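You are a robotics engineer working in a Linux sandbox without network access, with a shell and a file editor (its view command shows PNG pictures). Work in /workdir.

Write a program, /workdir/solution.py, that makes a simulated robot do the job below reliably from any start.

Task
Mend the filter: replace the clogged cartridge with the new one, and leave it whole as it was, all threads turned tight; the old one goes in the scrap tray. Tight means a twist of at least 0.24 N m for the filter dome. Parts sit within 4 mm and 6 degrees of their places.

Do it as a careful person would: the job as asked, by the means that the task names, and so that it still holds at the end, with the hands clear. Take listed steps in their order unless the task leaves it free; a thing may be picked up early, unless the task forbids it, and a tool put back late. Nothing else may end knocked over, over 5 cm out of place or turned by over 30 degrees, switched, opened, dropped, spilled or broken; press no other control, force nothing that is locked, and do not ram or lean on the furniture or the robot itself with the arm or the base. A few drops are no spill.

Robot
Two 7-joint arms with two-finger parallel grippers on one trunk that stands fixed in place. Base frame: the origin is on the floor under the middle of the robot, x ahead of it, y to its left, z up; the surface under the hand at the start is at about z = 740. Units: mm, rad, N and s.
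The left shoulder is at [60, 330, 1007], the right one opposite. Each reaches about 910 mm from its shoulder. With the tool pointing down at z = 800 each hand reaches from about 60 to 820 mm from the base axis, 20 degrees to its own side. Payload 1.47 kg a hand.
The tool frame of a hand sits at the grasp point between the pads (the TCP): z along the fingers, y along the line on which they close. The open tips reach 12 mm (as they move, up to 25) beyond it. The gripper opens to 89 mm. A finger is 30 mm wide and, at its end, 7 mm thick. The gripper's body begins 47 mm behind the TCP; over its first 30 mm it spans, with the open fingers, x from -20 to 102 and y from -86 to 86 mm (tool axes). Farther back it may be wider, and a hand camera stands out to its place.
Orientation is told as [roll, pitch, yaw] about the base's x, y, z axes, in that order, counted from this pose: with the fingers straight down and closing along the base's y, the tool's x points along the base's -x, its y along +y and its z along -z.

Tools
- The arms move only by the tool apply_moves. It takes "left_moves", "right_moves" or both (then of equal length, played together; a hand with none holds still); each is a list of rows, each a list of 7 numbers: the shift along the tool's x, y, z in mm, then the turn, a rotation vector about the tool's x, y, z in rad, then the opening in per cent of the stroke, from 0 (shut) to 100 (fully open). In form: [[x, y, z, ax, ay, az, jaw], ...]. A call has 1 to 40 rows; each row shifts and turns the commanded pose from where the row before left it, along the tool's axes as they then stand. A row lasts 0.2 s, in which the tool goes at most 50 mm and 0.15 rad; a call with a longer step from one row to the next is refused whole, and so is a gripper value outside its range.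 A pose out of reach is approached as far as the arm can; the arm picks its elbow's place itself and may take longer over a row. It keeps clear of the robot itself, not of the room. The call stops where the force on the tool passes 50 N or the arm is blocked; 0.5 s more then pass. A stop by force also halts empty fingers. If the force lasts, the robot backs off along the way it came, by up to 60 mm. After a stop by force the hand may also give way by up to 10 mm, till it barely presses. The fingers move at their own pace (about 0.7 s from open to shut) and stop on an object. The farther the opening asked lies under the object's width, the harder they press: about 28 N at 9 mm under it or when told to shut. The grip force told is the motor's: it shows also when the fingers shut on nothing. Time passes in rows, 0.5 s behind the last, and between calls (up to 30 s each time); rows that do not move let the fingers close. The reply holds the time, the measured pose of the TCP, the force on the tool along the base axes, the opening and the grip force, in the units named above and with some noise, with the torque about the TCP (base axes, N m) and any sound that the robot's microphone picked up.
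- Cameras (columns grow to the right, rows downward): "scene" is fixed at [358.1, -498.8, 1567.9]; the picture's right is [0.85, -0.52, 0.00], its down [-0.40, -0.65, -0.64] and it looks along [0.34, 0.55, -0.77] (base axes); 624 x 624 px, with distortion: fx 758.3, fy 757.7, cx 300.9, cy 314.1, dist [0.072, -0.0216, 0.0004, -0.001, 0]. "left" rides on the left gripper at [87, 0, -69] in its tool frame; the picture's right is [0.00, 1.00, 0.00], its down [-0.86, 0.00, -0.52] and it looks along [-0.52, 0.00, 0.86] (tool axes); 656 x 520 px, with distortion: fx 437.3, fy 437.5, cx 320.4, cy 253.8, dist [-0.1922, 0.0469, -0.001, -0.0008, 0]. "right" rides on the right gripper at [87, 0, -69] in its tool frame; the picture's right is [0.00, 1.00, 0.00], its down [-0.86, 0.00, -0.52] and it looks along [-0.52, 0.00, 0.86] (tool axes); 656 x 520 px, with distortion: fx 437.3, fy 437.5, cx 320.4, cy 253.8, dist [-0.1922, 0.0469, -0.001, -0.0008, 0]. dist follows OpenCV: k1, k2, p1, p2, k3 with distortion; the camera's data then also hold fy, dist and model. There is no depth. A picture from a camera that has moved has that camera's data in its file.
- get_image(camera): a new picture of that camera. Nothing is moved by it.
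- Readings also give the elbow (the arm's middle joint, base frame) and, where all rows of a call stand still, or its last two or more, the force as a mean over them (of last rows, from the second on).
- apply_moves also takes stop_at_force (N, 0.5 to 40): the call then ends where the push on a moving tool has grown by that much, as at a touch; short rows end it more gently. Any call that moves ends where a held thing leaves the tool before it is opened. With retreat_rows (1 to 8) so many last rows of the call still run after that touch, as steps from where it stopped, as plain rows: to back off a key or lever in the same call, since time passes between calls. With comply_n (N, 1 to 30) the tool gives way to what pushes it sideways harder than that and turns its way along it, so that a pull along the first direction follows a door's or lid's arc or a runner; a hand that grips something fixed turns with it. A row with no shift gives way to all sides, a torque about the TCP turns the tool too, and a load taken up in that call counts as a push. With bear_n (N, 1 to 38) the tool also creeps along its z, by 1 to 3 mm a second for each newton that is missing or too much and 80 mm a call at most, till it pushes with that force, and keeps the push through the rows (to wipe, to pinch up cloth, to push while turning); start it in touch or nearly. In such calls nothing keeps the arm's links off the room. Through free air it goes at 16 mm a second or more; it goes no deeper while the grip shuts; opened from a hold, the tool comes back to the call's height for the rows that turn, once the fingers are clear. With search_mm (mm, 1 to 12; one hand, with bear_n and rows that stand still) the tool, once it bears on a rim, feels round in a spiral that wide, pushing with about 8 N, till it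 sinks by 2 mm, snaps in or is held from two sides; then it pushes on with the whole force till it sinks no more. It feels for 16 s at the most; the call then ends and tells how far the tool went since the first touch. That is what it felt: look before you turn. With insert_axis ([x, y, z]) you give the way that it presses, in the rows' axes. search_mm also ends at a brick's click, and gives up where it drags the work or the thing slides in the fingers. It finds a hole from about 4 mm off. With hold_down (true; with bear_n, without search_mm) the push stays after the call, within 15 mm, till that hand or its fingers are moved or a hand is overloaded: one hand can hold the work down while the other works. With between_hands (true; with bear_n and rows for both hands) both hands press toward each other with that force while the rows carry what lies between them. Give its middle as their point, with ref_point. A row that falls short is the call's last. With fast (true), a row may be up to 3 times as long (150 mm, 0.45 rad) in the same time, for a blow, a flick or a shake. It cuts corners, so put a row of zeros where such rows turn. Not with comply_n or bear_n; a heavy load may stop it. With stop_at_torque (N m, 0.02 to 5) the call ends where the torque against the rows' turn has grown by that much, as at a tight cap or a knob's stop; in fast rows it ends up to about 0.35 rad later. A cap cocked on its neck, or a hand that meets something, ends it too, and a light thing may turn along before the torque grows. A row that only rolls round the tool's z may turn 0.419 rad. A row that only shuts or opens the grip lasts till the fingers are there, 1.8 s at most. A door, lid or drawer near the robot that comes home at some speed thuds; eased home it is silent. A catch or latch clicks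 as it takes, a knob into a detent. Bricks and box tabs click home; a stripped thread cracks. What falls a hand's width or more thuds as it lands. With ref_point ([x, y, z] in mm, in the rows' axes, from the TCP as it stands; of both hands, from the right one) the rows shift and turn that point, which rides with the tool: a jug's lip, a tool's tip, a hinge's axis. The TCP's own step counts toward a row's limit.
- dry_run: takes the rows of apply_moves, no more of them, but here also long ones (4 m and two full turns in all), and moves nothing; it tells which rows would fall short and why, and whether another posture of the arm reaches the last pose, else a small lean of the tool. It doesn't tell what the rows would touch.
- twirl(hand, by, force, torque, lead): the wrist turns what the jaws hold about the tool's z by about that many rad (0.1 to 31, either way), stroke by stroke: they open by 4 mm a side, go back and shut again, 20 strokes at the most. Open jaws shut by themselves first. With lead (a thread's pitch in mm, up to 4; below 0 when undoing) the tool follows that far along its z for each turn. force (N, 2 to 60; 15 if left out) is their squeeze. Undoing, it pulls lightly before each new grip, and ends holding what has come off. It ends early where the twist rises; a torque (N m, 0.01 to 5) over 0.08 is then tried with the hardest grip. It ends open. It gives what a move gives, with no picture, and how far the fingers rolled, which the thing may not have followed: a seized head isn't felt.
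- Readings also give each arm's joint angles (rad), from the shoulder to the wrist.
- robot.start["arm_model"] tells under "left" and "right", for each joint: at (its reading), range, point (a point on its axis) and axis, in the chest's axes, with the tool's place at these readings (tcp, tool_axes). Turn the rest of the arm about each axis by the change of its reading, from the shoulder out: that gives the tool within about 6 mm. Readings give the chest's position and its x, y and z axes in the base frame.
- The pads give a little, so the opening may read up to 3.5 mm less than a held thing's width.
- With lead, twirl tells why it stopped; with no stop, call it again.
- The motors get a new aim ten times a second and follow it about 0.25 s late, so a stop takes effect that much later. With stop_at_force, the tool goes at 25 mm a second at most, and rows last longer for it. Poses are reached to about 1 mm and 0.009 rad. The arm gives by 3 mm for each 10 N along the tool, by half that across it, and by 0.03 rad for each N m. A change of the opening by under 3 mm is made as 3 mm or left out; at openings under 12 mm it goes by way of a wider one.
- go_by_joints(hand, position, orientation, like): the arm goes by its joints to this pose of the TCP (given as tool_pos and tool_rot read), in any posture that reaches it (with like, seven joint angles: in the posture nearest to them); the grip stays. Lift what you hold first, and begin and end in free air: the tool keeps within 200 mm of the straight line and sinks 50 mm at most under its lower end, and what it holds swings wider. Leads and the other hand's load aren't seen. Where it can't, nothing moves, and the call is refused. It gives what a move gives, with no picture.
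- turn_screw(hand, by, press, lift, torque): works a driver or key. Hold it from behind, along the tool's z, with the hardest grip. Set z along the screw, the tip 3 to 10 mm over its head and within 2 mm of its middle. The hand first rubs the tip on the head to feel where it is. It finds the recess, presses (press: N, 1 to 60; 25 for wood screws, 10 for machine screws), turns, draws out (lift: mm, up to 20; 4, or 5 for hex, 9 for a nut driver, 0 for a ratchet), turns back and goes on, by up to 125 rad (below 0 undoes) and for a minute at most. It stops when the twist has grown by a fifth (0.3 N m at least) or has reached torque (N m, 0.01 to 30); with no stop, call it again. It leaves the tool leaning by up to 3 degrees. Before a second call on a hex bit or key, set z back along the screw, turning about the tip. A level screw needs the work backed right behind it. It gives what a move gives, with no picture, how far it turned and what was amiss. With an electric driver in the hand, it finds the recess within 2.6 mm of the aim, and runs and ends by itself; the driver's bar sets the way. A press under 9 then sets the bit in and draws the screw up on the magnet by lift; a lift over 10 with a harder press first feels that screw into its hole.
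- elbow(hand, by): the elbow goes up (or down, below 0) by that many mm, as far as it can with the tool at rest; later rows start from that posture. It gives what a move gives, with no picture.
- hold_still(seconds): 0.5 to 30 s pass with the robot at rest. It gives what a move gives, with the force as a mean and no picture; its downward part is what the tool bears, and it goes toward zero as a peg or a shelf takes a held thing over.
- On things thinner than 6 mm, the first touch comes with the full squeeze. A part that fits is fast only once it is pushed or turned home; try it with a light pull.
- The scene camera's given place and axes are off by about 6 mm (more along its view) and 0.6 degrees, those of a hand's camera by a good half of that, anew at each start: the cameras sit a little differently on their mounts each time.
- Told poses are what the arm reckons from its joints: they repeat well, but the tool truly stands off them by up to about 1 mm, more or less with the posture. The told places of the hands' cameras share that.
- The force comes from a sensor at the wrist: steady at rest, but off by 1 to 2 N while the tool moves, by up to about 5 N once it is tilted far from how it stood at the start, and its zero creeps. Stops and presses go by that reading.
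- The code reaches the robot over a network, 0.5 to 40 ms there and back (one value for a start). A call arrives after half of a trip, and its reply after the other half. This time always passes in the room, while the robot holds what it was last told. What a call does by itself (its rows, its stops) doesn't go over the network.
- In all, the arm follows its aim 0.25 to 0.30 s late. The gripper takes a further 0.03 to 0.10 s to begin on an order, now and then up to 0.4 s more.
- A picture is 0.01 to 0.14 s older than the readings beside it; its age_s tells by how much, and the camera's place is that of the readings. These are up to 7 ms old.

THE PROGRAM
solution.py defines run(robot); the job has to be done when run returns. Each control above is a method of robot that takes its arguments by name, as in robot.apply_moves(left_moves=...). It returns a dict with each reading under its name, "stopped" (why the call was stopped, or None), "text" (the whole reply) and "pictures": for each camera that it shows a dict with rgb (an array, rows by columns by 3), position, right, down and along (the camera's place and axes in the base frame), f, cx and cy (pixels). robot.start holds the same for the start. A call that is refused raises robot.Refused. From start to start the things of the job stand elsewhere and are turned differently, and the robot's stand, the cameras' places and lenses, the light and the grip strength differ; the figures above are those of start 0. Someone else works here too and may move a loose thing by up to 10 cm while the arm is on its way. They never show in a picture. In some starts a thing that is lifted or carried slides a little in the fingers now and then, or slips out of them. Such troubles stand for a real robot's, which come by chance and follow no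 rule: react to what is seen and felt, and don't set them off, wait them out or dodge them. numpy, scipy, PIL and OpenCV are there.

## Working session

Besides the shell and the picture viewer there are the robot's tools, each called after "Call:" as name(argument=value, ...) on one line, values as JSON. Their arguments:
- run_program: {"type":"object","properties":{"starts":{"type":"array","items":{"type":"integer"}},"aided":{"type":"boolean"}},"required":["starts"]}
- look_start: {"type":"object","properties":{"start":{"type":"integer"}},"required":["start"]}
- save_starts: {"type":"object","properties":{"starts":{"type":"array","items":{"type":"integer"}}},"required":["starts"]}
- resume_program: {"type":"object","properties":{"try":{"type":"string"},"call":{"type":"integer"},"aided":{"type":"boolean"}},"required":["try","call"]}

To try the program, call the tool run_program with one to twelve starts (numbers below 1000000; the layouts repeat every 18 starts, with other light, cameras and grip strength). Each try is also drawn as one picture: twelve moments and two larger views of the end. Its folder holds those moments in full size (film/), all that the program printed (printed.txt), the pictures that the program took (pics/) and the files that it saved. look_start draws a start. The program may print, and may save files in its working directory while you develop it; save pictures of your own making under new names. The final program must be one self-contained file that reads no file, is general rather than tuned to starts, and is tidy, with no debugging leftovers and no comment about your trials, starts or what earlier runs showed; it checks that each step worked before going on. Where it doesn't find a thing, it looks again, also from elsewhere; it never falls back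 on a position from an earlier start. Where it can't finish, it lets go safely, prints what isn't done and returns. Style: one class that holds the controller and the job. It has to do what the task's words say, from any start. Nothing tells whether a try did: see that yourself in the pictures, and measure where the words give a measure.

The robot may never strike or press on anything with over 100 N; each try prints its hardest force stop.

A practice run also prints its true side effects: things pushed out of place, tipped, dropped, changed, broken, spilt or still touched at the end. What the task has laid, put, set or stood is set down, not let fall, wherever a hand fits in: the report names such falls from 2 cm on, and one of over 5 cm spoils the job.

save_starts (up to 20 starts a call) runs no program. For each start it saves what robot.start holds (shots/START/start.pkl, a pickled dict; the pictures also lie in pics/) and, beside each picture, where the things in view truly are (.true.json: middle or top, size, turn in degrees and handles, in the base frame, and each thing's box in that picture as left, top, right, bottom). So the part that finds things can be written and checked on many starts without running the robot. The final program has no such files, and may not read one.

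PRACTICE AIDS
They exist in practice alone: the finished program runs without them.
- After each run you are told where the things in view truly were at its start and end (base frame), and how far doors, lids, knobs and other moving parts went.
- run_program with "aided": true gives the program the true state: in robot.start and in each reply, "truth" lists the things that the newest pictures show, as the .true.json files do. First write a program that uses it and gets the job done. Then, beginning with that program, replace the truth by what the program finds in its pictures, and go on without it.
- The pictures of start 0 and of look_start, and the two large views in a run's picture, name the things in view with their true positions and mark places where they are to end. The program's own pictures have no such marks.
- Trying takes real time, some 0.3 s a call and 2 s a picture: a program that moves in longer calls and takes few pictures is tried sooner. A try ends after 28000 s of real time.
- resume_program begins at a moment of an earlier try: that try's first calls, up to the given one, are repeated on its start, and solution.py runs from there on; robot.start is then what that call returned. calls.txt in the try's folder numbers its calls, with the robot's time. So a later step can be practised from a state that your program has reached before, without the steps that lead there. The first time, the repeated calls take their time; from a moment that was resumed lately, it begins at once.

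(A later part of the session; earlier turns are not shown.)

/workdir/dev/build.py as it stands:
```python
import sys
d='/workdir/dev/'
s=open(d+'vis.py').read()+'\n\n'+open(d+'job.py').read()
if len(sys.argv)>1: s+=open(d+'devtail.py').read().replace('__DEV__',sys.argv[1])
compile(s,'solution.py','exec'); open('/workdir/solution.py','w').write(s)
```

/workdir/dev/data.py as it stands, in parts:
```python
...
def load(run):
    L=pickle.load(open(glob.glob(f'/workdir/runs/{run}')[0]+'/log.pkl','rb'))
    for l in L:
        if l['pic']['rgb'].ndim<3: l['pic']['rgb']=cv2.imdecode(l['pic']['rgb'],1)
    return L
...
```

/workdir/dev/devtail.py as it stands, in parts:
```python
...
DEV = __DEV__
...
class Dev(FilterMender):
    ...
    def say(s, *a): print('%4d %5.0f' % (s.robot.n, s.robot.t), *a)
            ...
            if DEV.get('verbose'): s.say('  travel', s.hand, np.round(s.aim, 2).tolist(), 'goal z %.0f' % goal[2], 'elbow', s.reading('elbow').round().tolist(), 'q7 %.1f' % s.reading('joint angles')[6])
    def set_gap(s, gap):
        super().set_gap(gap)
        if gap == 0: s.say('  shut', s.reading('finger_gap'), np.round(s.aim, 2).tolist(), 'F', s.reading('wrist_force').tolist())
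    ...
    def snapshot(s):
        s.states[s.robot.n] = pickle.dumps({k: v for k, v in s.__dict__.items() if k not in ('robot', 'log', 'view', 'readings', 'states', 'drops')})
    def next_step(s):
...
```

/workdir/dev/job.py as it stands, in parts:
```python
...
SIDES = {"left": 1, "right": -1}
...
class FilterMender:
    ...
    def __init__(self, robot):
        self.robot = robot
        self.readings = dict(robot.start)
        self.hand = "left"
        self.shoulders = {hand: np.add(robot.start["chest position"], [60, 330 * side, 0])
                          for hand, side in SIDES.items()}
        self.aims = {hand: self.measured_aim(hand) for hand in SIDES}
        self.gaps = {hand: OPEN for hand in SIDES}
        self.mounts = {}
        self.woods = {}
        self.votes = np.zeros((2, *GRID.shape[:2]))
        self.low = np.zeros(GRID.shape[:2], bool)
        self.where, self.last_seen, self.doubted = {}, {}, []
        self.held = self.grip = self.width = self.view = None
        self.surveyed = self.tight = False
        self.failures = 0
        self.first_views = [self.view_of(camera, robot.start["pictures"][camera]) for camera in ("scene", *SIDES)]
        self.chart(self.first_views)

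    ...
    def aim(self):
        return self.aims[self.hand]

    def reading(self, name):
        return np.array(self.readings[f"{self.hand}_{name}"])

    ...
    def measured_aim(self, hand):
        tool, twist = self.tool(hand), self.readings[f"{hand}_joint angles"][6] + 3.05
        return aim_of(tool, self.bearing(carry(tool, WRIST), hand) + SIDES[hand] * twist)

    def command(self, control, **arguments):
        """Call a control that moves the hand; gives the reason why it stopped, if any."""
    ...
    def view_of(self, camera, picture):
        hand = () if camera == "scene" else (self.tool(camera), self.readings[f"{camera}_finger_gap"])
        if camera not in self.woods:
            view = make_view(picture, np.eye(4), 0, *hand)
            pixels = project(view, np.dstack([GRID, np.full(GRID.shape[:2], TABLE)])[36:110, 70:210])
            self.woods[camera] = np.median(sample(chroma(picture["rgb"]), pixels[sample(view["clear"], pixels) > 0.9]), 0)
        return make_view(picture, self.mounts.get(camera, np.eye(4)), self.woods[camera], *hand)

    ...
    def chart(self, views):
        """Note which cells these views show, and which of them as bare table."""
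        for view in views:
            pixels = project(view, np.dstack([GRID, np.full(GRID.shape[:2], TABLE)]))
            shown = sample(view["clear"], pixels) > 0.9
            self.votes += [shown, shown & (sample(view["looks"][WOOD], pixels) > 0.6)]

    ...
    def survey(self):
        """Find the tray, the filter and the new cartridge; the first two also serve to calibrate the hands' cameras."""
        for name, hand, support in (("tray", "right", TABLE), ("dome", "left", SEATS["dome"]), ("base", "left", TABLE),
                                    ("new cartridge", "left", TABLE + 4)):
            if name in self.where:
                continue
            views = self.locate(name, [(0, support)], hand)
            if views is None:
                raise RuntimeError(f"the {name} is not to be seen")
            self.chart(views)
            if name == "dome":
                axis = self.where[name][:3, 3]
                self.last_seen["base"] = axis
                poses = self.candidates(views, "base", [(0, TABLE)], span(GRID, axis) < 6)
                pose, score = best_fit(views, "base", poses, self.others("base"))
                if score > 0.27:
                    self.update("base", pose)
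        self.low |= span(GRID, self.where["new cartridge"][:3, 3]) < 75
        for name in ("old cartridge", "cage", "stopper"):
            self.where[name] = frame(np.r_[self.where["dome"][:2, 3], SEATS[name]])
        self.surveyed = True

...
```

```bash
cd /workdir && grep -v "  travel" runs/016_start0/printed.txt | cut -c1-170 | sed -n '/STEP mount new/,$p'; for s in 9 1; do echo == $s; grep -E "Trouble|STEP|mended|Not done|CRASH|False|real|\[[0-9]+ (apply|dry)" runs/016_start$s/printed.txt | grep -v "push on the tool" | cut -c1-200; done
```

```text
 101   237 STEP mount new cartridge
 105   247   pic32 sees new cartridge True sh 0.80/0.82 ag 0.99 at [660.5, 252.3, 744.0] tilt 0.0 moved [0.1, 0.1, 0.0] ERR [0.5, 0.3, 0.1] tilt 0/0
 106   249   feel [660.4, 253.0, 842.2] short 0.7 F [0.1, 0.0, -0.2] 
 107   249   pic33 sees new cartridge True sh 0.82/0.83 ag 0.89 at [660.5, 252.5, 744.0] tilt 0.0 moved [-0.0, 0.2, 0.0] ERR [0.5, 0.5, 0.1] tilt 0/0
 109   252   shut 40.9 [660.5, 251.5, 842.5, 0.0, 0.0, 0.37] F [0.0, 0.0, 0.0]
 110   253   feel [660.1, 251.7, 854.3] short 0.5 F [-0.1, 0.0, -1.2] foot [660.6, 252.1, 755.8]
 112   255   pic34 sees new cartridge True sh 0.70/0.71 ag 0.86 at [661.2, 252.2, 766.0] tilt 0.1 moved [0.4, -0.2, -0.0] ERR [1.2, 0.1, 0.1] tilt 0/0
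 115   258   pic35 sees new cartridge True sh 0.76/0.84 ag 0.84 at [616.2, 82.6, 802.7] tilt 0.2 moved [0.0, -0.0, 0.1] ERR [1.2, -0.6, 0.8] tilt 0/0
 115   258   pic35 sees base True sh 0.81/0.81 ag 0.72 at [616.6, 82.3, 739.6] tilt 0.0 moved [0.2, -0.1, 0.0] ERR [1.5, 0.4, -0.4] tilt 0/0
 116   260   feel [615.7, 82.3, 889.3] short 1.3 F [0.1, -0.3, -1.1] foot [616.3, 82.2, 790.9]
 119   265   feel [615.8, 82.3, 862.5] short 4.5 F [0.3, -0.5, -0.1] foot [616.6, 82.1, 764.1]
 123   269   pic36 sees new cartridge True sh 0.84/0.85 ag 0.92 at [616.3, 82.7, 764.1] tilt 0.0 moved [-0.3, 0.6, 0.1] ERR [1.3, -0.3, 0.2] tilt 0/0
 123   269 STEP mount cage
 126   273   pic37 sees cage True sh 0.68/0.70 ag 0.55 at [499.7, 209.7, 739.9] tilt 0.0 moved [0.1, -0.0, -0.1] ERR [0.7, -0.3, 0.5] tilt 0/0
 127   275   feel [499.9, 209.9, 836.4] short 0.6 F [0.2, -0.2, -0.4] 
 128   275   pic38 sees cage True sh 0.68/0.73 ag 0.65 at [499.8, 210.0, 739.8] tilt 0.0 moved [0.1, 0.3, -0.1] ERR [0.8, -0.0, 0.4] tilt 0/0
 129   277   shut 49.5 [499.7, 210.0, 836.2, 0.0, 0.0, 0.23] F [0.3, -0.3, -0.2]
 130   278   feel [499.6, 210.0, 848.3] short 0.1 F [0.3, -0.2, -0.8] foot [499.7, 210.0, 751.9]
 132   280   pic39 sees cage True sh 0.70/0.70 ag 0.63 at [499.9, 209.5, 761.4] tilt 0.0 moved [0.2, -0.6, -0.0] ERR [0.9, -0.5, 0.0] tilt 0/0
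 135   284   pic40 sees cage True sh 0.68/0.71 ag 0.52 at [616.5, 83.4, 880.4] tilt 0.1 moved [-0.2, 0.6, -0.1] ERR [0.6, 0.4, 0.0] tilt 0/0
 135   284   pic40 sees base True sh 0.79/0.79 ag 0.78 at [616.4, 82.6, 739.6] tilt 0.0 moved [-0.3, 0.3, -0.0] ERR [1.3, 0.7, -0.4] tilt 0/0
 135   284   pic40 sees new cartridge True sh 0.68/0.68 ag 0.29 at [616.1, 82.7, 764.0] tilt 0.0 moved [0.1, -0.3, -0.0] ERR [1.1, -0.3, 0.1] tilt 0/0
 136   286   feel [616.0, 82.5, 966.8] short 0.2 F [0.1, -0.3, -0.8] foot [615.9, 82.5, 870.3]
 137   292   feel [615.7, 82.3, 879.8] short 1.3 F [0.1, -0.4, -1.0] foot [615.6, 82.3, 783.3]
 138   293   feel [616.3, 83.4, 879.8] short 0.9 F [0.5, -0.6, -0.9] foot [616.2, 83.4, 783.3]
 142   299   feel [616.5, 83.1, 862.1] short 4.0 F [0.6, -0.2, -0.1] foot [616.4, 83.1, 765.6]
 146   303   pic41 sees cage True sh 0.73/0.73 ag 0.31 at [616.5, 83.1, 765.9] tilt 0.0 moved [0.0, -0.0, -0.1] ERR [0.5, 0.1, 0.6] tilt 0/0
 146   303   pic41 sees stopper True sh 0.93/0.94 ag 1.00 at [616.0, 83.1, 850.9] tilt 0.0 moved [0.3, -0.5, -0.0] ERR [-0.0, 0.1, -0.3] tilt 0/0
 146   303 STEP mount dome
 150   309   pic42 sees dome True sh 0.57/0.64 ag 0.80 at [454.5, 35.2, 739.9] tilt 0.0 moved [0.4, 0.0, -0.1] ERR [0.5, 0.2, 0.2] tilt 0/0
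 151   312   feel [453.6, 35.3, 896.8] short 1.1 F [0.2, -0.4, -0.3] 
 152   312   pic43 sees dome True sh 0.55/0.59 ag 0.70 at [454.3, 35.3, 739.8] tilt 0.0 moved [-0.2, 0.1, -0.1] ERR [0.3, 0.3, 0.1] tilt 0/0
 156   317   shut 37.6 [454.0, 35.5, 898.2, 0.0, 0.0, -0.14] F [0.1, -0.2, -0.5]
 157   318   feel [454.6, 34.7, 909.9] short 1.0 F [0.1, -0.4, -2.0] foot [454.9, 34.3, 751.5]
 159   320   pic44 sees dome True sh 0.68/0.73 ag 0.66 at [454.7, 34.9, 761.4] tilt 0.1 moved [0.5, -0.0, -0.1] ERR [0.7, 0.1, -0.3] tilt 0/0
 162   325   pic45 sees dome True sh 0.84/0.89 ag 0.73 at [617.5, 81.5, 894.3] tilt 0.3 moved [0.2, -0.3, 0.1] ERR [1.2, -0.2, -0.4] tilt 0/0
 162   325   pic45 sees base True sh 0.80/0.80 ag 0.81 at [616.5, 82.5, 739.6] tilt 0.0 moved [0.1, -0.1, -0.0] ERR [1.4, 0.6, -0.4] tilt 0/0
 163   330   feel [615.9, 82.1, 940.9] short 0.9 F [-0.2, -0.3, -1.7] foot [617.5, 81.3, 782.5]
 167   335   feel [615.6, 82.3, 932.6] short 14.3 F [0.6, -0.7, -2.3] foot [617.1, 81.9, 774.2]
 171   340   pic46 sees dome True sh 0.75/0.78 ag 0.86 at [616.1, 82.6, 774.1] tilt 0.0 moved [-0.8, 0.6, -0.0] ERR [1.1, 0.6, -0.6] tilt 0/0
 171   340 STEP tighten
 173   348   pic47 sees base True sh 0.64/0.64 ag 0.71 at [617.3, 82.6, 739.6] tilt 0.0 moved [0.8, 0.2, 0.0] ERR [1.9, 0.5, -0.4] tilt 0/0
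 173   348   pic47 sees dome True sh 0.79/0.80 ag 0.87 at [616.3, 82.2, 774.2] tilt 0.0 moved [-0.7, -0.5, 0.0] ERR [1.3, 0.2, -0.5] tilt 0/0
 174   350   feel [616.6, 82.2, 932.3] short 0.6 F [0.0, -0.1, -0.5] 
 175   350   pic48 sees base True sh 0.65/0.65 ag 0.75 at [617.3, 83.0, 739.6] tilt 0.0 moved [-0.0, 0.4, 0.0] ERR [1.9, 0.9, -0.4] tilt 0/0
 175   350   pic48 sees dome True sh 0.73/0.73 ag 0.79 at [616.1, 82.6, 774.2] tilt 0.0 moved [-0.2, -0.0, -0.0] ERR [1.1, 0.6, -0.5] tilt 0/0
 178   354   twist -0.01 [616.2, 82.3, 931.7, 0.0, 0.0, 4.18] F [0.1, -0.4, -0.5]
 179   356   shut 37.6 [615.7, 82.6, 931.9, 0.0, 0.0, 4.18] F [-2.1, 0.8, 0.2]
 183   378   shut 37.6 [616.2, 83.1, 928.1, 0.0, 0.0, 4.18] F [-0.2, -0.1, -0.6]
 187   400   shut 37.3 [616.6, 82.8, 927.7, 0.0, 0.0, 4.18] F [0.1, -0.2, -0.6]
 191   421   shut 37.6 [615.8, 83.2, 924.0, 0.0, 0.0, 4.18] F [-3.3, 1.0, 0.4]
      [192 apply_moves] stopped in row 36 (left hand): the torque grew by the amount asked; the commanded pose is now the measured one
 195   441   shut 37.6 [616.4, 83.2, 921.8, 0.0, 0.0, 4.18] F [-0.2, 0.4, -0.4]
 196   442   twist 0.2 [616.4, 83.2, 921.8, 0.0, -0.0, 4.15] F [-2.3, 2.2, 0.3]
 197   443   twist 0.24 [616.3, 83.2, 921.8, 0.0, 0.0, 4.1] F [-1.5, 2.8, 0.1]
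 198   444   twist 0.28 [616.2, 83.2, 921.8, 0.0, 0.0, 4.06] F [-0.9, 3.2, -0.2]
 199   445   twist 0.29 [617.2, 83.2, 921.6, 0.0, 0.0, 4.02] F [0.3, 3.6, -0.2]
 200   446   twist 0.31 [616.9, 82.5, 922.1, 0.0, 0.0, 3.98] F [3.4, 3.8, -0.4]
 201   448   twist 0.35 [616.7, 82.5, 922.2, 0.0, 0.0, 3.94] F [3.1, 3.3, -0.5]
 204   457   pic49 sees base True sh 0.79/0.79 ag 0.71 at [620.2, 84.9, 739.6] tilt 0.0 moved [2.9, 1.9, -0.0] ERR [0.8, 0.7, -0.4] tilt 0/0
 204   457   pic49 sees dome True sh 0.77/0.80 ag 0.87 at [619.9, 84.7, 764.2] tilt 0.0 moved [0.8, 0.5, -0.1] ERR [0.9, 0.7, -0.5] tilt 0/0
 204   457 STEP end
The filter is mended.
real 532 s cpu 19
                                                                                                                                                                          
== 9
   0     0 STEP survey
  25    58 STEP clear_away dome
  48   160 STEP clear_away cage
  67   186 STEP scrap old cartridge
  85   211 STEP scrap old cartridge
 105   246 STEP mount new cartridge
 127   278 STEP mount cage
 150   314 STEP mount dome
 169   342 STEP tighten
      [188 apply_moves] stopped in row 36 (left hand): the torque grew by the amount asked; the commanded pose is now the measured one
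Trouble: the left arm did not get there (out of reach)
 201   456 STEP check base
 203   457 STEP check dome
 205   459 STEP check cage
 205   459 STEP check stopper
 205   459 STEP check new cartridge
 205   459 STEP tighten
      [212 apply_moves] stopped in row 2 (left hand): the torque grew by the amount asked; the commanded pose is now the measured one
 219   488 STEP end
The filter is mended.
real 560 s cpu 21
== 1
   0     0 STEP survey
  25    56 STEP clear_away dome
  45   155 STEP clear_away cage
  66   184 STEP scrap old cartridge
  87   222 STEP mount new cartridge
 109   254 STEP mount cage
 133   292 STEP mount dome
 157   327 STEP tighten
Trouble: the dome is not screwed tight
 179   417 STEP check base
 181   420 STEP check dome
 183   422 STEP check cage
 183   422 STEP check stopper
 183   422 STEP check new cartridge
 183   422 STEP tighten
      [189 apply_moves] stopped in row 39 (left hand): the torque grew by the amount asked; the commanded pose is now the measured one
 201   470 STEP end
The filter is mended.
real 534 s cpu 20
```

View /workdir/runs/016_start9/film.png

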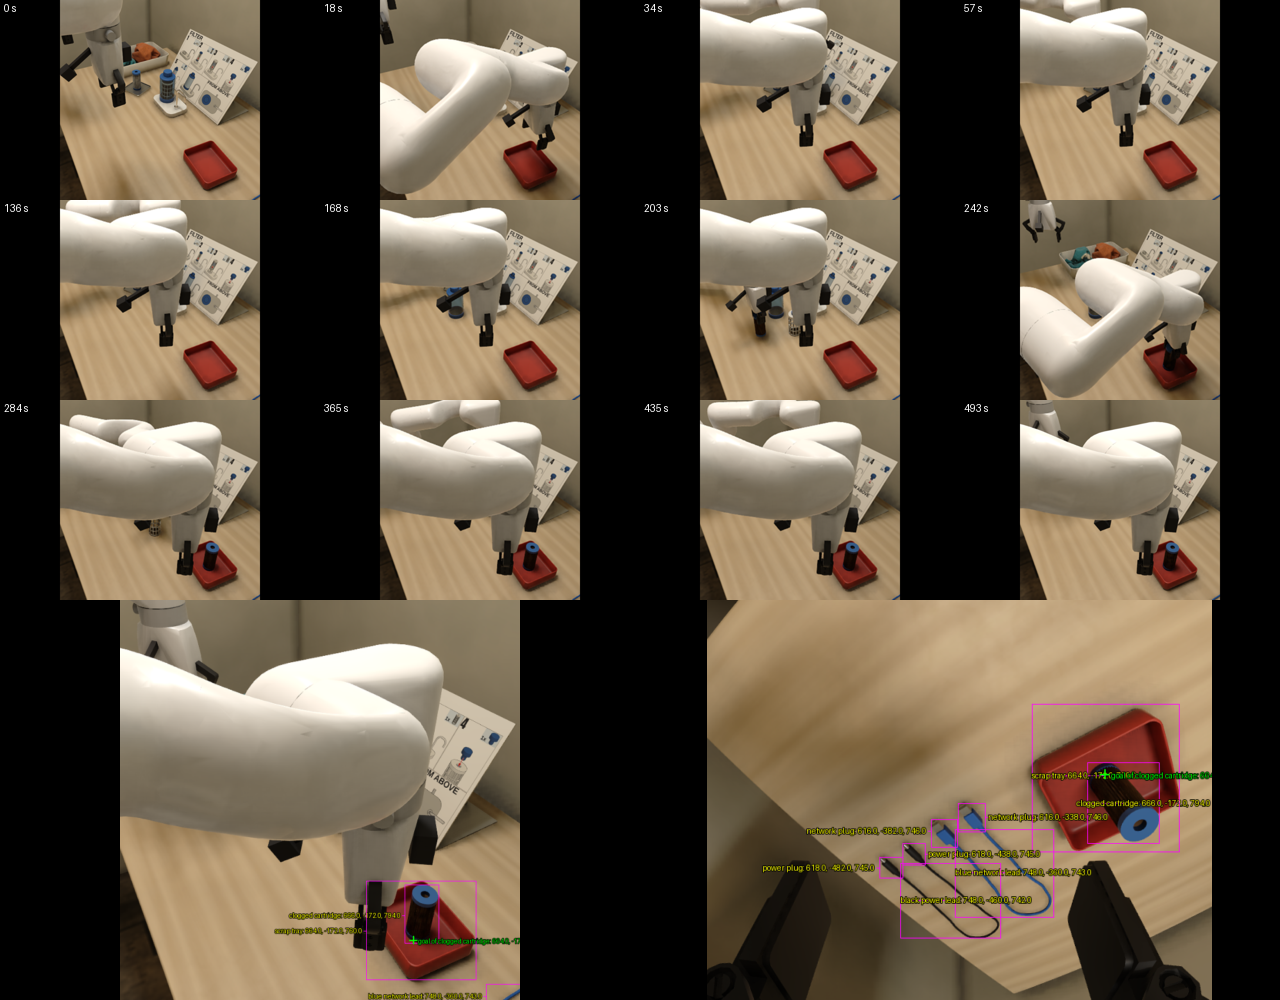

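```bash
cd /workdir && for s in 9 1; do echo == $s; cat runs/016_start$s/printed.txt | cut -c1-190 | sed -n '/STEP tighten/,$p' | grep -v "^ *$"; done
```

```text
== 9
 169   342 STEP tighten
 170   351   travel left [735.0, 221.3, 975.6, -0.0, -0.02, 4.44] goal z 976 elbow [335.0, 334.0, 1121.0] q7 1.7
 171   351   pic47 sees base True sh 0.84/0.84 ag 0.53 at [735.1, 223.9, 739.2] tilt 0.0 moved [0.1, 1.8, -0.0] ERR [-0.4, 3.4, -0.9] tilt 0/0
 171   351   pic47 sees dome True sh 0.74/0.76 ag 0.85 at [734.9, 221.8, 773.9] tilt 0.0 moved [-0.3, -2.0, 0.0] ERR [-0.1, 0.8, -0.8] tilt 0/0
 172   353   feel [735.0, 222.2, 931.8] short 0.6 F [0.6, -0.5, 0.3] 
 173   353   pic48 sees base True sh 0.81/0.81 ag 0.57 at [735.1, 223.9, 739.2] tilt 0.0 moved [-0.1, 0.1, -0.0] ERR [-0.5, 3.5, -0.9] tilt 0/0
 173   353   pic48 sees dome True sh 0.73/0.74 ag 0.77 at [734.9, 221.6, 773.9] tilt 0.0 moved [0.0, -0.2, -0.0] ERR [-0.2, 0.6, -0.8] tilt 0/0
 174   355   twist 0.0 [734.9, 222.0, 932.0, 0.0, 0.0, 4.44] F [0.7, -0.5, 0.3]
 175   356   shut 37.7 [735.3, 220.8, 931.0, 0.0, 0.0, 4.44] F [-0.6, -2.8, 0.2]
 179   375   shut 37.7 [734.7, 221.7, 928.4, 0.0, 0.0, 4.44] F [1.1, -0.3, 0.9]
 183   397   shut 37.7 [734.3, 221.9, 928.6, 0.0, 0.0, 4.44] F [-1.8, -0.3, 0.4]
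 187   417   shut 37.7 [733.5, 219.1, 925.2, 0.0, 0.0, 4.44] F [4.3, -2.1, 0.2]
      [188 apply_moves] stopped in row 36 (left hand): the torque grew by the amount asked; the commanded pose is now the measured one
 191   437   shut 37.7 [734.9, 222.9, 922.4, 0.0, 0.0, 4.44] F [-3.3, 1.4, 2.9]
 192   438   twist 0.14 [735.1, 223.1, 922.3, -0.0, 0.0, 4.42] F [-3.2, 2.5, 2.5]
 193   439   twist 0.09 [737.2, 224.3, 922.1, 0.0, 0.0, 4.36] F [-0.5, 4.8, 1.2]
 194   440   twist 0.21 [736.4, 223.3, 922.6, 0.0, -0.02, 4.33] F [6.1, 5.4, 0.7]
 195   442   twist 0.25 [735.5, 222.5, 923.2, 0.0, 0.0, 4.28] F [6.9, 5.8, 2.8]
 196   443   twist 0.25 [735.0, 222.4, 923.4, 0.0, 0.0, 4.24] F [6.7, 5.7, 4.3]
 197   444   twist 0.29 [735.1, 222.4, 923.1, 0.0, 0.0, 4.2] F [7.7, 6.1, 5.3]
 198   445   twist 0.27 [735.4, 222.0, 922.8, 0.0, 0.0, 4.16] F [8.0, 6.2, 5.5]
 199   446   twist 0.29 [735.5, 221.8, 922.3, 0.0, 0.0, 4.12] F [8.3, 6.1, 6.3]
Trouble: the left arm did not get there (out of reach)
 201   456 RECOVER
 201   456 STEP check base
 202   457   travel left [734.6, 224.0, 928.9, 0.0, -0.0, 0.34] goal z 912 elbow [341.0, 363.0, 1099.0] q7 -2.3
 203   457   pic49 sees base True sh 0.55/0.55 ag 0.83 at [742.1, 226.3, 739.2] tilt 0.0 moved [7.0, 2.4, -0.0] ERR [-0.2, 1.4, -0.9] tilt 0/0
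 203   457 STEP check dome
 204   459   travel left [741.4, 223.9, 950.3, -0.0, -0.01, 0.35] goal z 950 elbow [342.0, 337.0, 1103.0] q7 -2.3
 205   459   pic50 sees dome True sh 0.31/0.79 ag 0.87 at [743.1, 225.8, 764.0] tilt 0.0 moved [1.5, 1.7, -9.8] ERR [0.1, 0.8, -0.7] tilt 0/0
 205   459 STEP check cage
 205   459 STEP check stopper
 205   459 STEP check new cartridge
 205   459 STEP tighten
 206   467   travel left [743.9, 226.0, 965.7, -0.01, -0.04, 4.45] goal z 967 elbow [336.0, 341.0, 1118.0] q7 1.7
 207   467   pic51 sees base True sh 0.82/0.82 ag 0.47 at [743.5, 228.1, 739.2] tilt 0.0 moved [1.4, 1.8, 0.0] ERR [0.2, 3.1, -0.9] tilt 0/0
 207   467   pic51 sees dome True sh 0.75/0.77 ag 0.84 at [742.9, 226.1, 764.0] tilt 0.0 moved [-1.5, -1.5, 0.0] ERR [-0.1, 1.0, -0.7] tilt 0/0
 208   470   feel [742.1, 226.3, 922.1] short 1.0 F [0.3, -0.6, 0.3] 
 209   470   pic52 sees base True sh 0.83/0.83 ag 0.54 at [743.3, 225.1, 739.2] tilt 0.0 moved [-0.1, -3.0, 0.0] ERR [-0.0, 0.1, -0.9] tilt 0/0
 209   470   pic52 sees dome True sh 0.72/0.72 ag 0.75 at [743.1, 225.5, 764.1] tilt 0.0 moved [0.4, 2.4, 0.0] ERR [0.1, 0.5, -0.6] tilt 0/0
 210   472   twist -0.01 [743.4, 225.7, 921.7, 0.0, 0.0, 4.45] F [0.1, -0.5, 0.4]
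 211   473   shut 37.7 [743.3, 225.7, 921.8, 0.0, 0.0, 4.45] F [-1.0, -0.2, 0.3]
      [212 apply_moves] stopped in row 2 (left hand): the torque grew by the amount asked; the commanded pose is now the measured one
 215   478   shut 37.7 [743.3, 225.8, 921.9, 0.0, 0.0, 4.45] F [0.1, -0.3, 0.5]
 216   479   twist 0.38 [743.3, 225.8, 921.9, 0.0, -0.01, 4.43] F [-0.2, -0.9, 0.4]
 219   488   pic53 sees base True sh 0.63/0.63 ag 0.70 at [742.1, 226.1, 739.2] tilt 0.0 moved [-1.2, 0.9, -0.0] ERR [-0.5, 1.1, -0.9] tilt 0/0
 219   488   pic53 sees dome True sh 0.79/0.80 ag 0.87 at [743.2, 225.8, 764.1] tilt 0.0 moved [1.0, -0.8, -0.0] ERR [0.2, 0.8, -0.6] tilt 0/0
 219   488 STEP end
 220   493   travel left [430.6, 286.3, 1050.2, 0.0, -0.0, 0.68] goal z 1050 elbow [144.0, 567.0, 1167.0] q7 -1.5
The filter is mended.
real 560 s cpu 21
== 1
 157   327 STEP tighten
 158   335   travel left [492.9, -61.3, 976.8, 0.0, -0.0, 3.86] goal z 977 elbow [152.0, 194.0, 1255.0] q7 1.3
 159   335   pic42 sees base True sh 0.73/0.73 ag 0.74 at [494.1, -60.7, 739.8] tilt 0.0 moved [1.5, 0.8, 0.0] ERR [0.8, -0.4, -0.2] tilt 0/0
 159   335   pic42 sees dome True sh 0.77/0.79 ag 0.87 at [492.5, -61.6, 774.0] tilt 0.0 moved [-1.6, -1.0, 0.0] ERR [-0.4, -1.6, -0.7] tilt 0/0
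 160   338   feel [492.5, -61.5, 931.7] short 0.1 F [0.1, 0.1, 0.5] 
 161   338   pic43 sees base True sh 0.71/0.71 ag 0.69 at [494.0, -60.1, 739.8] tilt 0.0 moved [-0.1, 0.7, 0.0] ERR [0.9, 0.5, -0.2] tilt 0/0
 161   338   pic43 sees dome True sh 0.68/0.68 ag 0.78 at [492.4, -60.9, 774.0] tilt 0.0 moved [-0.0, -0.0, 0.0] ERR [-0.6, -0.9, -0.7] tilt 0/0
 164   342   twist 0.01 [492.0, -60.7, 930.9, 0.0, 0.0, 3.86] F [0.5, -0.3, 0.2]
 165   343   shut 37.6 [492.3, -61.0, 931.1, 0.0, 0.0, 3.86] F [0.4, -0.3, 0.3]
 169   365   shut 37.6 [492.6, -60.7, 927.5, 0.0, 0.0, 3.86] F [-0.9, 1.0, 0.4]
 173   387   shut 37.2 [492.6, -60.7, 930.8, 0.0, 0.0, 3.86] F [1.6, -1.7, 0.5]
 179   417   pic44 sees base True sh 0.79/0.79 ag 0.69 at [492.7, -61.1, 739.8] tilt 0.0 moved [-1.3, -1.1, 0.0] ERR [-0.4, -0.6, -0.2] tilt 0/0
 179   417   pic44 sees dome True sh 0.62/0.75 ag 0.84 at [492.8, -61.3, 766.6] tilt 0.0 moved [2.1, 0.5, 1.0] ERR [-0.2, -1.3, -1.1] tilt 0/0
Trouble: the dome is not screwed tight
 179   417 RECOVER
 179   417 STEP check base
 180   420   travel left [492.0, -61.1, 921.5, 0.0, -0.0, -0.24] goal z 913 elbow [191.0, 227.0, 1254.0] q7 -2.6
 181   420   pic45 sees base True sh 0.82/0.82 ag 0.74 at [492.4, -61.1, 739.8] tilt 0.0 moved [-0.2, -0.0, 0.0] ERR [-0.6, -0.6, -0.2] tilt 0/0
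 181   420 STEP check dome
 182   422   travel left [493.0, -61.2, 942.9, 0.0, -0.0, -0.24] goal z 943 elbow [188.0, 229.0, 1256.0] q7 -2.6
 183   422   pic46 sees dome True sh 0.72/0.75 ag 0.83 at [493.0, -61.4, 766.7] tilt 0.0 moved [0.4, -0.0, 0.0] ERR [-0.0, -1.3, -1.0] tilt 0/0
 183   422 STEP check cage
 183   422 STEP check stopper
 183   422 STEP check new cartridge
 183   422 STEP tighten
 184   430   travel left [493.0, -61.6, 969.2, 0.0, -0.0, 3.86] goal z 969 elbow [154.0, 195.0, 1255.0] q7 1.3
 185   430   pic47 sees base True sh 0.73/0.73 ag 0.73 at [494.2, -60.5, 739.8] tilt 0.0 moved [1.8, 0.6, 0.0] ERR [0.9, -0.2, -0.2] tilt 0/0
 185   430   pic47 sees dome True sh 0.72/0.74 ag 0.85 at [492.7, -61.4, 766.7] tilt 0.0 moved [-2.0, -0.6, 0.0] ERR [-0.3, -1.3, -1.0] tilt 0/0
 186   433   feel [492.9, -61.0, 924.1] short 0.4 F [-0.3, 0.1, 0.2] 
 187   433   pic48 sees base True sh 0.73/0.73 ag 0.70 at [494.4, -60.2, 739.8] tilt 0.0 moved [0.2, 0.3, 0.0] ERR [1.3, 0.3, -0.2] tilt 0/0
 187   433   pic48 sees dome True sh 0.65/0.66 ag 0.78 at [492.7, -61.2, 766.8] tilt 0.0 moved [-0.2, -0.1, 0.1] ERR [-0.3, -1.2, -0.9] tilt 0/0
 187   433   twist 0.02 [492.9, -61.0, 924.1, 0.0, 0.0, 3.86] F [-0.3, 0.1, 0.2]
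 188   434   shut 37.6 [492.8, -60.7, 924.1, 0.0, 0.0, 3.86] F [-0.4, -0.2, 0.1]
      [189 apply_moves] stopped in row 39 (left hand): the torque grew by the amount asked; the commanded pose is now the measured one
 192   455   shut 37.6 [492.7, -60.6, 921.8, 0.0, 0.0, 3.86] F [-0.1, 0.0, 0.1]
 193   456   twist 0.19 [492.7, -60.6, 921.8, 0.0, -0.0, 3.84] F [-0.4, 0.1, -0.4]
 194   457   twist 0.24 [492.7, -60.6, 921.8, 0.0, 0.0, 3.78] F [-2.4, 2.1, 1.1]
 195   459   twist 0.28 [492.7, -60.6, 921.7, 0.0, 0.0, 3.74] F [-2.6, 1.8, 1.0]
 196   460   twist 0.27 [493.6, -60.5, 921.5, 0.0, 0.0, 3.7] F [-2.6, 4.1, 1.5]
 197   461   twist 0.31 [493.9, -60.5, 921.5, 0.0, 0.0, 3.66] F [-1.8, 3.9, 1.5]
 198   462   twist 0.37 [493.8, -60.6, 921.5, 0.0, -0.0, 3.64] F [0.9, 3.4, 0.5]
 201   470   pic49 sees base True sh 0.82/0.82 ag 0.68 at [493.4, -60.8, 739.8] tilt 0.0 moved [-1.0, -0.6, -0.0] ERR [0.0, -0.6, -0.2] tilt 0/0
 201   470   pic49 sees dome True sh 0.72/0.73 ag 0.83 at [493.6, -61.2, 764.1] tilt 0.0 moved [1.7, 0.4, -0.0] ERR [-0.4, -1.2, -0.6] tilt 0/0
 201   470 STEP end
 202   474   travel left [429.8, -0.5, 1049.8, 0.0, -0.0, 0.07] goal z 1050 elbow [113.0, 286.0, 1297.0] q7 -2.3
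The filter is mended.
real 534 s cpu 20
```

```bash
cd /workdir && python3 - <<'E'
s=open('dev/devtail.py').read()
s=s.replace('''    def set_gap(s, gap):''','''    def command(s, control, **k):
        want = s.aim.copy()
        try: return super().command(control, **k)
        finally:
            m = s.measured_aim(s.hand); d = m - want
            if s.step in DEV.get('trace', ()) or np.abs(d[:3]).max() > 9 and 'stop_at_force' not in k or np.abs(d[3:]).max() > .05:
                s.say('    cmd', control, 'at', np.round(m, 2).tolist(), 'miss', np.round(d, 3).tolist(), 'F', s.reading('wrist_force').tolist(), 'T', s.reading('ft_torque').tolist(), 'gap', s.reading('finger_gap'), 'elbow', s.reading('elbow').round().tolist())
    def set_gap(s, gap):''')
open('dev/devtail.py','w').write(s)
E
python3 dev/build.py "dict(verbose=1,trace=['tighten'],resume=('016_start1',157))"; sed -n 150,162p runs/016_start1/calls.txt | cut -c1-150
```

```text
150 318.7 s apply_moves
151 319.8 s apply_moves
152 321.0 s apply_moves
153 322.5 s apply_moves
154 324.0 s apply_moves
155 325.8 s apply_moves
156 327.1 s apply_moves
157 327.1 s get_image
158 335.2 s apply_moves
159 335.2 s get_image
160 337.8 s apply_moves
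161 337.9 s get_image
162 339.3 s apply_moves
```

Call:
resume_program(try="016_start1", call=157, aided=true)

```text
start 1: the program crashed; ended at 327 s after 0 calls; force stops 0; side effects: none; picture: runs/017_start1/film.png
truly, at the start (base frame, mm): water filter middle [520.0, -99.0, 810.0], turned -65.0 degrees; new cartridge middle [569.0, 188.0, 794.0], turned 96.0 degrees; cartridge cage middle [493.0, -61.0, 816.0], turned -65.0 degrees; filter dome middle [493.0, -61.0, 841.0], turned -65.0 degrees; clogged cartridge middle [493.0, -61.0, 814.0], turned -65.0 degrees; scrap top [644.0, -402.0, 744.0], turned -115.0 degrees; steel dish middle [569.0, 188.0, 745.0], turned -84.0 degrees; scrap tray middle [644.0, -402.0, 760.0], turned -115.0 degrees
truly, at the end (base frame, mm): water filter middle [520.0, -99.0, 810.0], turned -66.0 degrees; new cartridge middle [493.0, -61.0, 814.0], turned 69.0 degrees; cartridge cage middle [492.0, -61.0, 816.0], turned -65.0 degrees; sealing stopper middle [492.0, -60.0, 865.0], turned -65.0 degrees; filter dome middle [493.0, -60.0, 851.0], turned -65.0 degrees; clogged cartridge middle [644.0, -402.0, 794.0], turned -105.0 degrees; scrap top [644.0, -402.0, 744.0], turned -115.0 degrees; bottom letter boxes door middle [547.0, -706.0, 1070.0], turned to 0.0 degrees (shut 0.0, open 105.0); network plug middle [566.0, -538.0, 746.0], turned 90.0 degrees; network plug middle [566.0, -582.0, 746.0], turned 90.0 degrees; power plug middle [568.0, -638.0, 745.0], turned 90.0 degrees; power plug middle [568.0, -682.0, 745.0], turned 90.0 degrees; steel dish middle [569.0, 188.0, 745.0], turned -84.0 degrees; scrap tray middle [644.0, -402.0, 760.0], turned -115.0 degrees; blue network lead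 middle [698.0, -560.0, 743.0]; filter leaflet middle [832.0, 26.0, 873.0], turned -83.0 degrees
truly, parts that move: bottom letter boxes door turns from 0 (shut) to 105 (open) degrees: 0 at the start, 0 to 0 on the way, 0 at the end
Traceback (most recent call last):
  File "solution.py", line 1328, in run
    j = Dev(Spy(robot)); t = time.time()
  File "solution.py", line 1275, in __init__
    super().__init__(robot); s.log = []; s.step = ''; s.drops = list(DEV.get('drops', {}).get(DEV.get('key', lambda st: 0)(robot.start), [])); s.states = {}
    ~~~~~~~~~~~~~~~~^^^^^^^
  File "solution.py", line 521, in __init__
    self.first_views = [self.view_of(camera, robot.start["pictures"][camera]) for camera in ("scene", *SIDES)]
                                             ~~~~~~~~~~~~~~~~~~~~~~~^^^^^^^^
KeyError: 'scene'
```

```bash
cd /workdir && du -sh runs/016_start1/* runs; df -h . | tail -1; python3 - <<'E'
s=open('dev/job.py').read()
s=s.replace('''        self.first_views = [self.view_of(camera, robot.start["pictures"][camera]) for camera in ("scene", *SIDES)]
        self.chart(self.first_views)
''','')
s=s.replace("self.where, self.last_seen, self.doubted = {}, {}, []","self.where, self.last_seen, self.doubted, self.first_views = {}, {}, [], []")
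s=s.replace('''        for name, hand, support in (("tray"''','''        if not self.first_views:
            self.first_views = [self.view_of(*item) for item in self.robot.start["pictures"].items()]
            self.chart(self.first_views)
        for name, hand, support in (("tray"''')
open('dev/job.py','w').write(s)
s=open('dev/devtail.py').read()
s=s.replace("'states', 'drops')","'states', 'drops', 'first_views')")
open('dev/devtail.py','w').write(s)
import pickle
for r in (0,1,9):
    f=f'runs/016_start{r}/states.pkl'; S=pickle.load(open(f,'rb'))
    for k in S:
        d=pickle.loads(S[k]); d.pop('first_views',None); S[k]=pickle.dumps(d)
    pickle.dump(S,open(f,'wb'))
E
python3 dev/build.py "dict(verbose=1,trace=['tighten'],resume=('016_start1',157))"
```

```text
8.0K	runs/016_start1/calls.txt
2.1M	runs/016_start1/film
1016K	runs/016_start1/film.png
22M	runs/016_start1/log.pkl
23M	runs/016_start1/pics
28K	runs/016_start1/printed.txt
68K	runs/016_start1/solution.py
599M	runs/016_start1/states.pkl
2.2G	runs
/dev/vda        252G  5.7G   76G   7% /
```

Call:
resume_program(try="016_start1", call=157, aided=true)

```text
start 1: the program ran to its end; ended at 440 s after 32 calls; force stops 0; side effects: none; picture: runs/018_start1/film.png
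truly, at the start (base frame, mm): water filter middle [520.0, -99.0, 810.0], turned -65.0 degrees; new cartridge middle [569.0, 188.0, 794.0], turned 96.0 degrees; cartridge cage middle [493.0, -61.0, 816.0], turned -65.0 degrees; filter dome middle [493.0, -61.0, 841.0], turned -65.0 degrees; clogged cartridge middle [493.0, -61.0, 814.0], turned -65.0 degrees; scrap top [644.0, -402.0, 744.0], turned -115.0 degrees; steel dish middle [569.0, 188.0, 745.0], turned -84.0 degrees; scrap tray middle [644.0, -402.0, 760.0], turned -115.0 degrees
truly, at the end (base frame, mm): water filter middle [520.0, -99.0, 810.0], turned -66.0 degrees; new cartridge middle [493.0, -61.0, 814.0], turned 69.0 degrees; cartridge cage middle [492.0, -61.0, 816.0], turned -65.0 degrees; filter dome middle [493.0, -61.0, 841.0], turned 124.0 degrees; clogged cartridge middle [644.0, -402.0, 794.0], turned -105.0 degrees; scrap top [644.0, -402.0, 744.0], turned -115.0 degrees; bottom letter boxes door middle [547.0, -706.0, 1070.0], turned to 0.0 degrees (shut 0.0, open 105.0); network plug middle [566.0, -538.0, 746.0], turned 90.0 degrees; network plug middle [566.0, -582.0, 746.0], turned 90.0 degrees; power plug middle [568.0, -638.0, 745.0], turned 90.0 degrees; power plug middle [568.0, -682.0, 745.0], turned 90.0 degrees; scrap tray middle [644.0, -402.0, 760.0], turned -115.0 degrees; blue network lead middle [698.0, -560.0, 743.0]; steel dish middle [569.0, 188.0, 745.0], turned -84.0 degrees; black power lead middle [698.0, -660.0, 742.0]
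truly, parts that move: bottom letter boxes door turns from 0 (shut) to 105 (open) degrees: 0 at the start, 0 to 0 on the way, 0 at the end
```

```bash
cd /workdir && cut -c1-220 runs/018_start1/printed.txt | grep -v "^ *$" | grep -v twist
```

```text
 157     0 STEP tighten
 158   335     cmd apply_moves at [492.9, -61.0, 976.8, -0.0, -0.0, 3.88] miss [0.186, 0.325, 0.186, -0.0, -0.003, 0.014] F [0.2, 0.3, 0.3] T [-0.04, 0.02, 0.0] gap 88.8 elbow [152.0, 194.0, 1255.0]
 158   335   travel left [492.9, -61.0, 976.8, -0.0, -0.0, 3.88] goal z 977 elbow [152.0, 194.0, 1255.0] q7 1.3
 159   335   pic0 sees base True sh 0.73/0.73 ag 0.73 at [494.1, -60.4, 739.8] tilt 0.0 moved [1.5, 1.1, 0.0] ERR [0.9, -0.0, -0.2] tilt 0/0
 159   335   pic0 sees dome True sh 0.81/0.82 ag 0.87 at [492.6, -61.3, 774.0] tilt 0.0 moved [-1.6, -1.0, -0.0] ERR [-0.4, -1.3, -0.7] tilt 0/0
 160   338     cmd apply_moves at [492.2, -61.4, 931.3, 0.0, -0.0, 3.86] miss [-0.438, -0.109, -0.304, 0.003, -0.0, -0.004] F [-0.1, 0.3, 0.4] T [-0.04, -0.03, 0.01] gap 58.0 elbow [155.0, 187.0, 1250.0]
 160   338   feel [492.2, -61.4, 931.3] short 0.5 F [-0.1, 0.3, 0.4] 
 161   338   pic1 sees base True sh 0.69/0.69 ag 0.69 at [494.4, -60.3, 739.8] tilt 0.0 moved [0.2, 0.1, 0.0] ERR [1.2, 0.1, -0.2] tilt 0/0
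 161   338   pic1 sees dome True sh 0.64/0.70 ag 0.80 at [492.6, -61.2, 774.2] tilt 0.0 moved [-0.2, -0.0, 0.1] ERR [-0.3, -1.2, -0.5] tilt 0/0
 162   339     cmd apply_moves at [492.4, -61.5, 931.8, 0.0, -0.0, 3.86] miss [-0.172, -0.254, 0.12, 0.003, -0.0, -0.004] F [0.1, 0.3, 0.5] T [-0.04, 0.02, 0.01] gap 58.0 elbow [155.0, 187.0, 1251.0]
 163   340     cmd apply_moves at [492.0, -61.4, 932.7, 0.0, -0.0, 3.86] miss [-0.4, 0.1, 0.9, 0.003, -0.0, -0.004] F [-0.4, 0.1, -0.2] T [0.01, -0.05, 0.0] gap 37.6 elbow [155.0, 188.0, 1251.0]
 163   340   shut 37.6 [492.0, -61.4, 932.7, 0.0, 0.0, 3.86] F [-0.4, 0.1, -0.2]
 164   350     cmd apply_moves at [493.4, -61.1, 930.3, -0.0, -0.0, -0.14] miss [1.0, 0.4, 1.046, -0.002, -0.002, -0.001] F [0.6, 1.2, 2.7] T [0.06, 0.12, 0.06] gap 37.6 elbow [189.0, 227.0, 1255.0]
 165   352     cmd apply_moves at [492.3, -61.3, 928.9, 0.0, -0.0, -0.14] miss [-1.1, -0.2, -1.4, 0.0, -0.0, -0.003] F [0.2, 0.2, 0.3] T [-0.03, 0.02, 0.01] gap 54.0 elbow [189.0, 227.0, 1255.0]
 166   359     cmd apply_moves at [492.6, -61.5, 928.8, -0.0, 0.0, 3.86] miss [0.2, 0.0, -0.454, -0.005, 0.001, -0.002] F [0.2, 0.5, 0.1] T [-0.07, 0.02, 0.0] gap 54.0 elbow [156.0, 188.0, 1251.0]
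 167   360     cmd apply_moves at [492.3, -61.2, 928.9, -0.0, 0.0, 3.86] miss [-0.3, 0.3, 0.1, -0.004, 0.002, -0.002] F [-0.8, 1.8, 0.7] T [-0.02, 0.13, 0.02] gap 37.6 elbow [156.0, 188.0, 1251.0]
 167   360   shut 37.6 [492.3, -61.2, 928.9, 0.0, 0.0, 3.86] F [-0.8, 1.8, 0.7]
 168   369     cmd apply_moves at [493.4, -61.0, 926.3, 0.0, -0.0, -0.14] miss [1.0, 0.5, -0.407, 0.002, -0.0, -0.001] F [1.2, 1.1, 3.2] T [0.02, 0.07, 0.06] gap 37.6 elbow [191.0, 227.0, 1254.0]
 169   370     cmd apply_moves at [492.4, -61.3, 924.2, 0.0, -0.0, -0.14] miss [-1.0, -0.3, -2.1, 0.002, -0.0, -0.001] F [0.0, 0.0, 0.1] T [0.01, -0.01, 0.01] gap 53.5 elbow [191.0, 227.0, 1254.0]
 170   378     cmd apply_moves at [492.7, -61.4, 927.4, 0.0, 0.0, 3.86] miss [0.3, 0.1, 0.693, 0.002, 0.004, -0.003] F [0.1, 0.3, -0.3] T [-0.05, 0.01, 0.01] gap 53.5 elbow [155.0, 185.0, 1249.0]
 171   379     cmd apply_moves at [492.5, -61.1, 928.0, 0.0, 0.0, 3.86] miss [-0.2, 0.3, 0.6, 0.002, 0.004, -0.005] F [-0.5, 0.7, 0.6] T [0.03, 0.04, 0.0] gap 37.6 elbow [155.0, 185.0, 1249.0]
 171   379   shut 37.6 [492.5, -61.1, 928.0, 0.0, 0.0, 3.86] F [-0.5, 0.7, 0.6]
 172   391     cmd apply_moves at [493.1, -60.8, 925.3, -0.0, -0.0, -0.15] miss [0.7, 0.7, 1.139, -0.002, -0.002, -0.01] F [0.8, 0.6, 3.7] T [0.05, 0.06, 0.06] gap 37.6 elbow [189.0, 226.0, 1254.0]
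 173   392     cmd apply_moves at [492.1, -61.1, 923.5, -0.0, -0.0, -0.15] miss [-1.0, -0.3, -1.8, -0.003, -0.004, -0.01] F [-0.4, 0.0, -0.3] T [0.0, -0.07, 0.01] gap 53.5 elbow [189.0, 226.0, 1254.0]
 174   399     cmd apply_moves at [492.4, -61.3, 924.0, -0.0, 0.0, 3.86] miss [0.0, 0.2, -0.161, -0.003, 0.0, -0.009] F [0.0, -0.2, -0.2] T [0.01, 0.0, 0.01] gap 53.5 elbow [155.0, 186.0, 1250.0]
 175   401     cmd apply_moves at [492.5, -61.2, 924.1, -0.0, 0.0, 3.86] miss [0.1, 0.1, 0.1, -0.003, 0.0, -0.009] F [-0.7, 0.6, 0.3] T [0.05, 0.03, 0.02] gap 37.6 elbow [155.0, 186.0, 1250.0]
 175   401   shut 37.6 [492.5, -61.2, 924.1, 0.0, 0.0, 3.86] F [-0.7, 0.6, 0.3]
      [176 apply_moves] stopped in row 34 (left hand): the torque grew by the amount asked; the commanded pose is now the measured one
 176   411     cmd apply_moves at [493.2, -60.7, 922.0, 0.0, 0.0, 0.54] miss [0.8, 0.8, 0.386, 0.002, 0.001, 0.671] F [0.7, 0.6, 0.7] T [-0.06, -0.02, -0.14] gap 37.6 elbow [185.0, 219.0, 1253.0]
 177   413     cmd apply_moves at [493.2, -60.7, 922.0, 0.0, 0.0, 0.54] miss [0.0, 0.0, 0.0, 0.0, 0.0, 0.0] F [0.1, -0.3, 0.3] T [0.04, 0.01, 0.01] gap 54.0 elbow [185.0, 219.0, 1253.0]
 178   419     cmd apply_moves at [493.4, -60.9, 922.1, 0.0, 0.0, 3.87] miss [1.0, 0.6, 0.058, 0.002, 0.002, 0.009] F [-0.1, 0.1, -0.1] T [-0.01, -0.02, 0.01] gap 54.0 elbow [158.0, 187.0, 1249.0]
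 179   420     cmd apply_moves at [493.2, -60.7, 922.3, 0.0, 0.0, 3.87] miss [-0.2, 0.2, 0.2, 0.001, 0.003, 0.009] F [-1.0, 1.1, 0.1] T [0.03, 0.03, 0.03] gap 37.6 elbow [158.0, 187.0, 1249.0]
 179   420   shut 37.6 [493.2, -60.7, 922.3, 0.0, 0.0, 3.86] F [-1.0, 1.1, 0.1]
 180   421     cmd apply_moves at [493.2, -60.7, 922.3, 0.0, 0.0, 3.84] miss [0.8, 0.8, 0.258, 0.003, 0.003, 0.016] F [-0.9, 3.0, 1.6] T [-0.02, -0.04, 0.19] gap 37.6 elbow [158.0, 188.0, 1249.0]
 181   422     cmd apply_moves at [493.1, -60.7, 922.3, 0.0, 0.0, 3.79] miss [0.7, 0.8, 0.258, 0.002, 0.002, 0.003] F [1.7, 1.7, 2.1] T [0.28, 0.1, 0.23] gap 37.6 elbow [156.0, 185.0, 1249.0]
 182   424     cmd apply_moves at [493.0, -60.8, 922.3, 0.0, 0.0, 3.75] miss [0.6, 0.7, 0.258, 0.004, 0.0, 0.007] F [1.8, 4.1, 1.9] T [0.19, 0.07, 0.27] gap 37.6 elbow [157.0, 186.0, 1249.0]
 183   425     cmd apply_moves at [493.1, -60.9, 922.2, 0.0, -0.0, 3.71] miss [0.7, 0.6, 0.158, 0.004, -0.001, 0.008] F [2.0, 4.1, 3.7] T [0.28, 0.18, 0.3] gap 37.6 elbow [157.0, 186.0, 1249.0]
 184   426     cmd apply_moves at [492.6, -61.2, 922.3, 0.01, -0.0, 3.67] miss [0.2, 0.3, 0.258, 0.007, -0.004, 0.003] F [3.0, 3.9, 3.5] T [0.29, 0.1, 0.34] gap 37.6 elbow [157.0, 187.0, 1250.0]
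 185   427     cmd apply_moves at [492.8, -61.2, 922.3, 0.01, -0.01, 3.63] miss [0.4, 0.3, 0.258, 0.008, -0.006, 0.008] F [2.6, 4.7, 3.5] T [0.05, -0.05, 0.39] gap 37.6 elbow [157.0, 188.0, 1250.0]
 186   429     cmd apply_moves at [493.3, -61.1, 922.0, 0.01, -0.01, 3.63] miss [0.5, 0.1, -0.3, 0.008, -0.006, 0.008] F [-0.1, -0.2, 0.2] T [0.02, -0.02, 0.02] gap 88.3 elbow [157.0, 188.0, 1250.0]
 187   436     cmd apply_moves at [489.3, -64.0, 959.2, -0.0, -0.0, -0.24] miss [-3.1, -2.5, -2.842, -0.003, -0.004, -0.009] F [-0.5, 0.3, -0.2] T [-0.05, -0.08, 0.02] gap 88.3 elbow [185.0, 232.0, 1259.0]
 188   436   pic2 sees base True sh 0.85/0.85 ag 0.68 at [492.7, -61.1, 739.8] tilt 0.0 moved [-1.7, -0.8, 0.0] ERR [-0.4, -0.6, -0.2] tilt 0/0
 188   436   pic2 sees dome True sh 0.73/0.77 ag 0.82 at [492.5, -61.5, 764.4] tilt 0.0 moved [1.8, 0.8, -0.0] ERR [-0.5, -0.5, -0.3] tilt 0/0
 188   436 STEP end
 189   440   travel left [430.7, -4.7, 1050.0, 0.0, -0.0, 0.07] goal z 1050 elbow [114.0, 284.0, 1296.0] q7 -2.3
The filter is mended.
real 217 s cpu 2
```

```bash
cd /workdir && cat > solution.py <<'E'
import numpy as np
def run(robot):
    p0=np.array(robot.start['left_tool_pos']); r0=np.array(robot.start['left_tool_rot'])
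    c=np.zeros(3)
    def go(rows,tag,settle=2,**k):
        nonlocal c
        for r in rows: c=c+np.array([-r[0],r[1],-r[2]])
        rep=robot.apply_moves(left_moves=[list(map(float,r))+[100] for r in rows]+[[0]*6+[100]]*settle,**k)
        print(tag,'cmd',c.round(1),'err',(np.array(rep['left_tool_pos'])-p0-c).round(1),rep['left_tool_rot'],rep['left_elbow'])
    go([[-30,-20,20,0,0,0]]*5,'big')
    for k in range(6): go([[.6,0,0,0,0,0]],'x.6')
    for k in range(6): go([[0,.6,0,0,0,0]],'y.6')
    for k in range(6): go([[0,-1.2,0,0,0,0]],'y-1.2')
    for k in range(4): go([[0,0,.8,0,0,0]],'z.8')
    for k in range(4):
        go([[0,0,-10,0,0,0]]*2,'up'); go([[0,0,10,0,0,0]]*2,'down')
    for k in range(3):
        go([[0,0,-3,0,0,0]]*2,'up6'); go([[0,0,3,0,0,0]]*4,'feel',0,stop_at_force=3); go([[0,0,-3,0,0,0]]*2,'up6')
    for k in range(4):
        go([[0,0,0,0,0,-.1]]*38,'turn'); go([[0,0,0,0,0,0]],'still'); go([[0,0,0,0,0,.1]]*38,'back',0,stop_at_torque=.2); go([[0,0,0,0,0,0]],'still')
    for k in range(6): go([[.6,.6,0,0,0,0]],'xy.6')
    go([[0,0,-10,0,0,0]]*2,'up')
E
```

```text
(no output)
```

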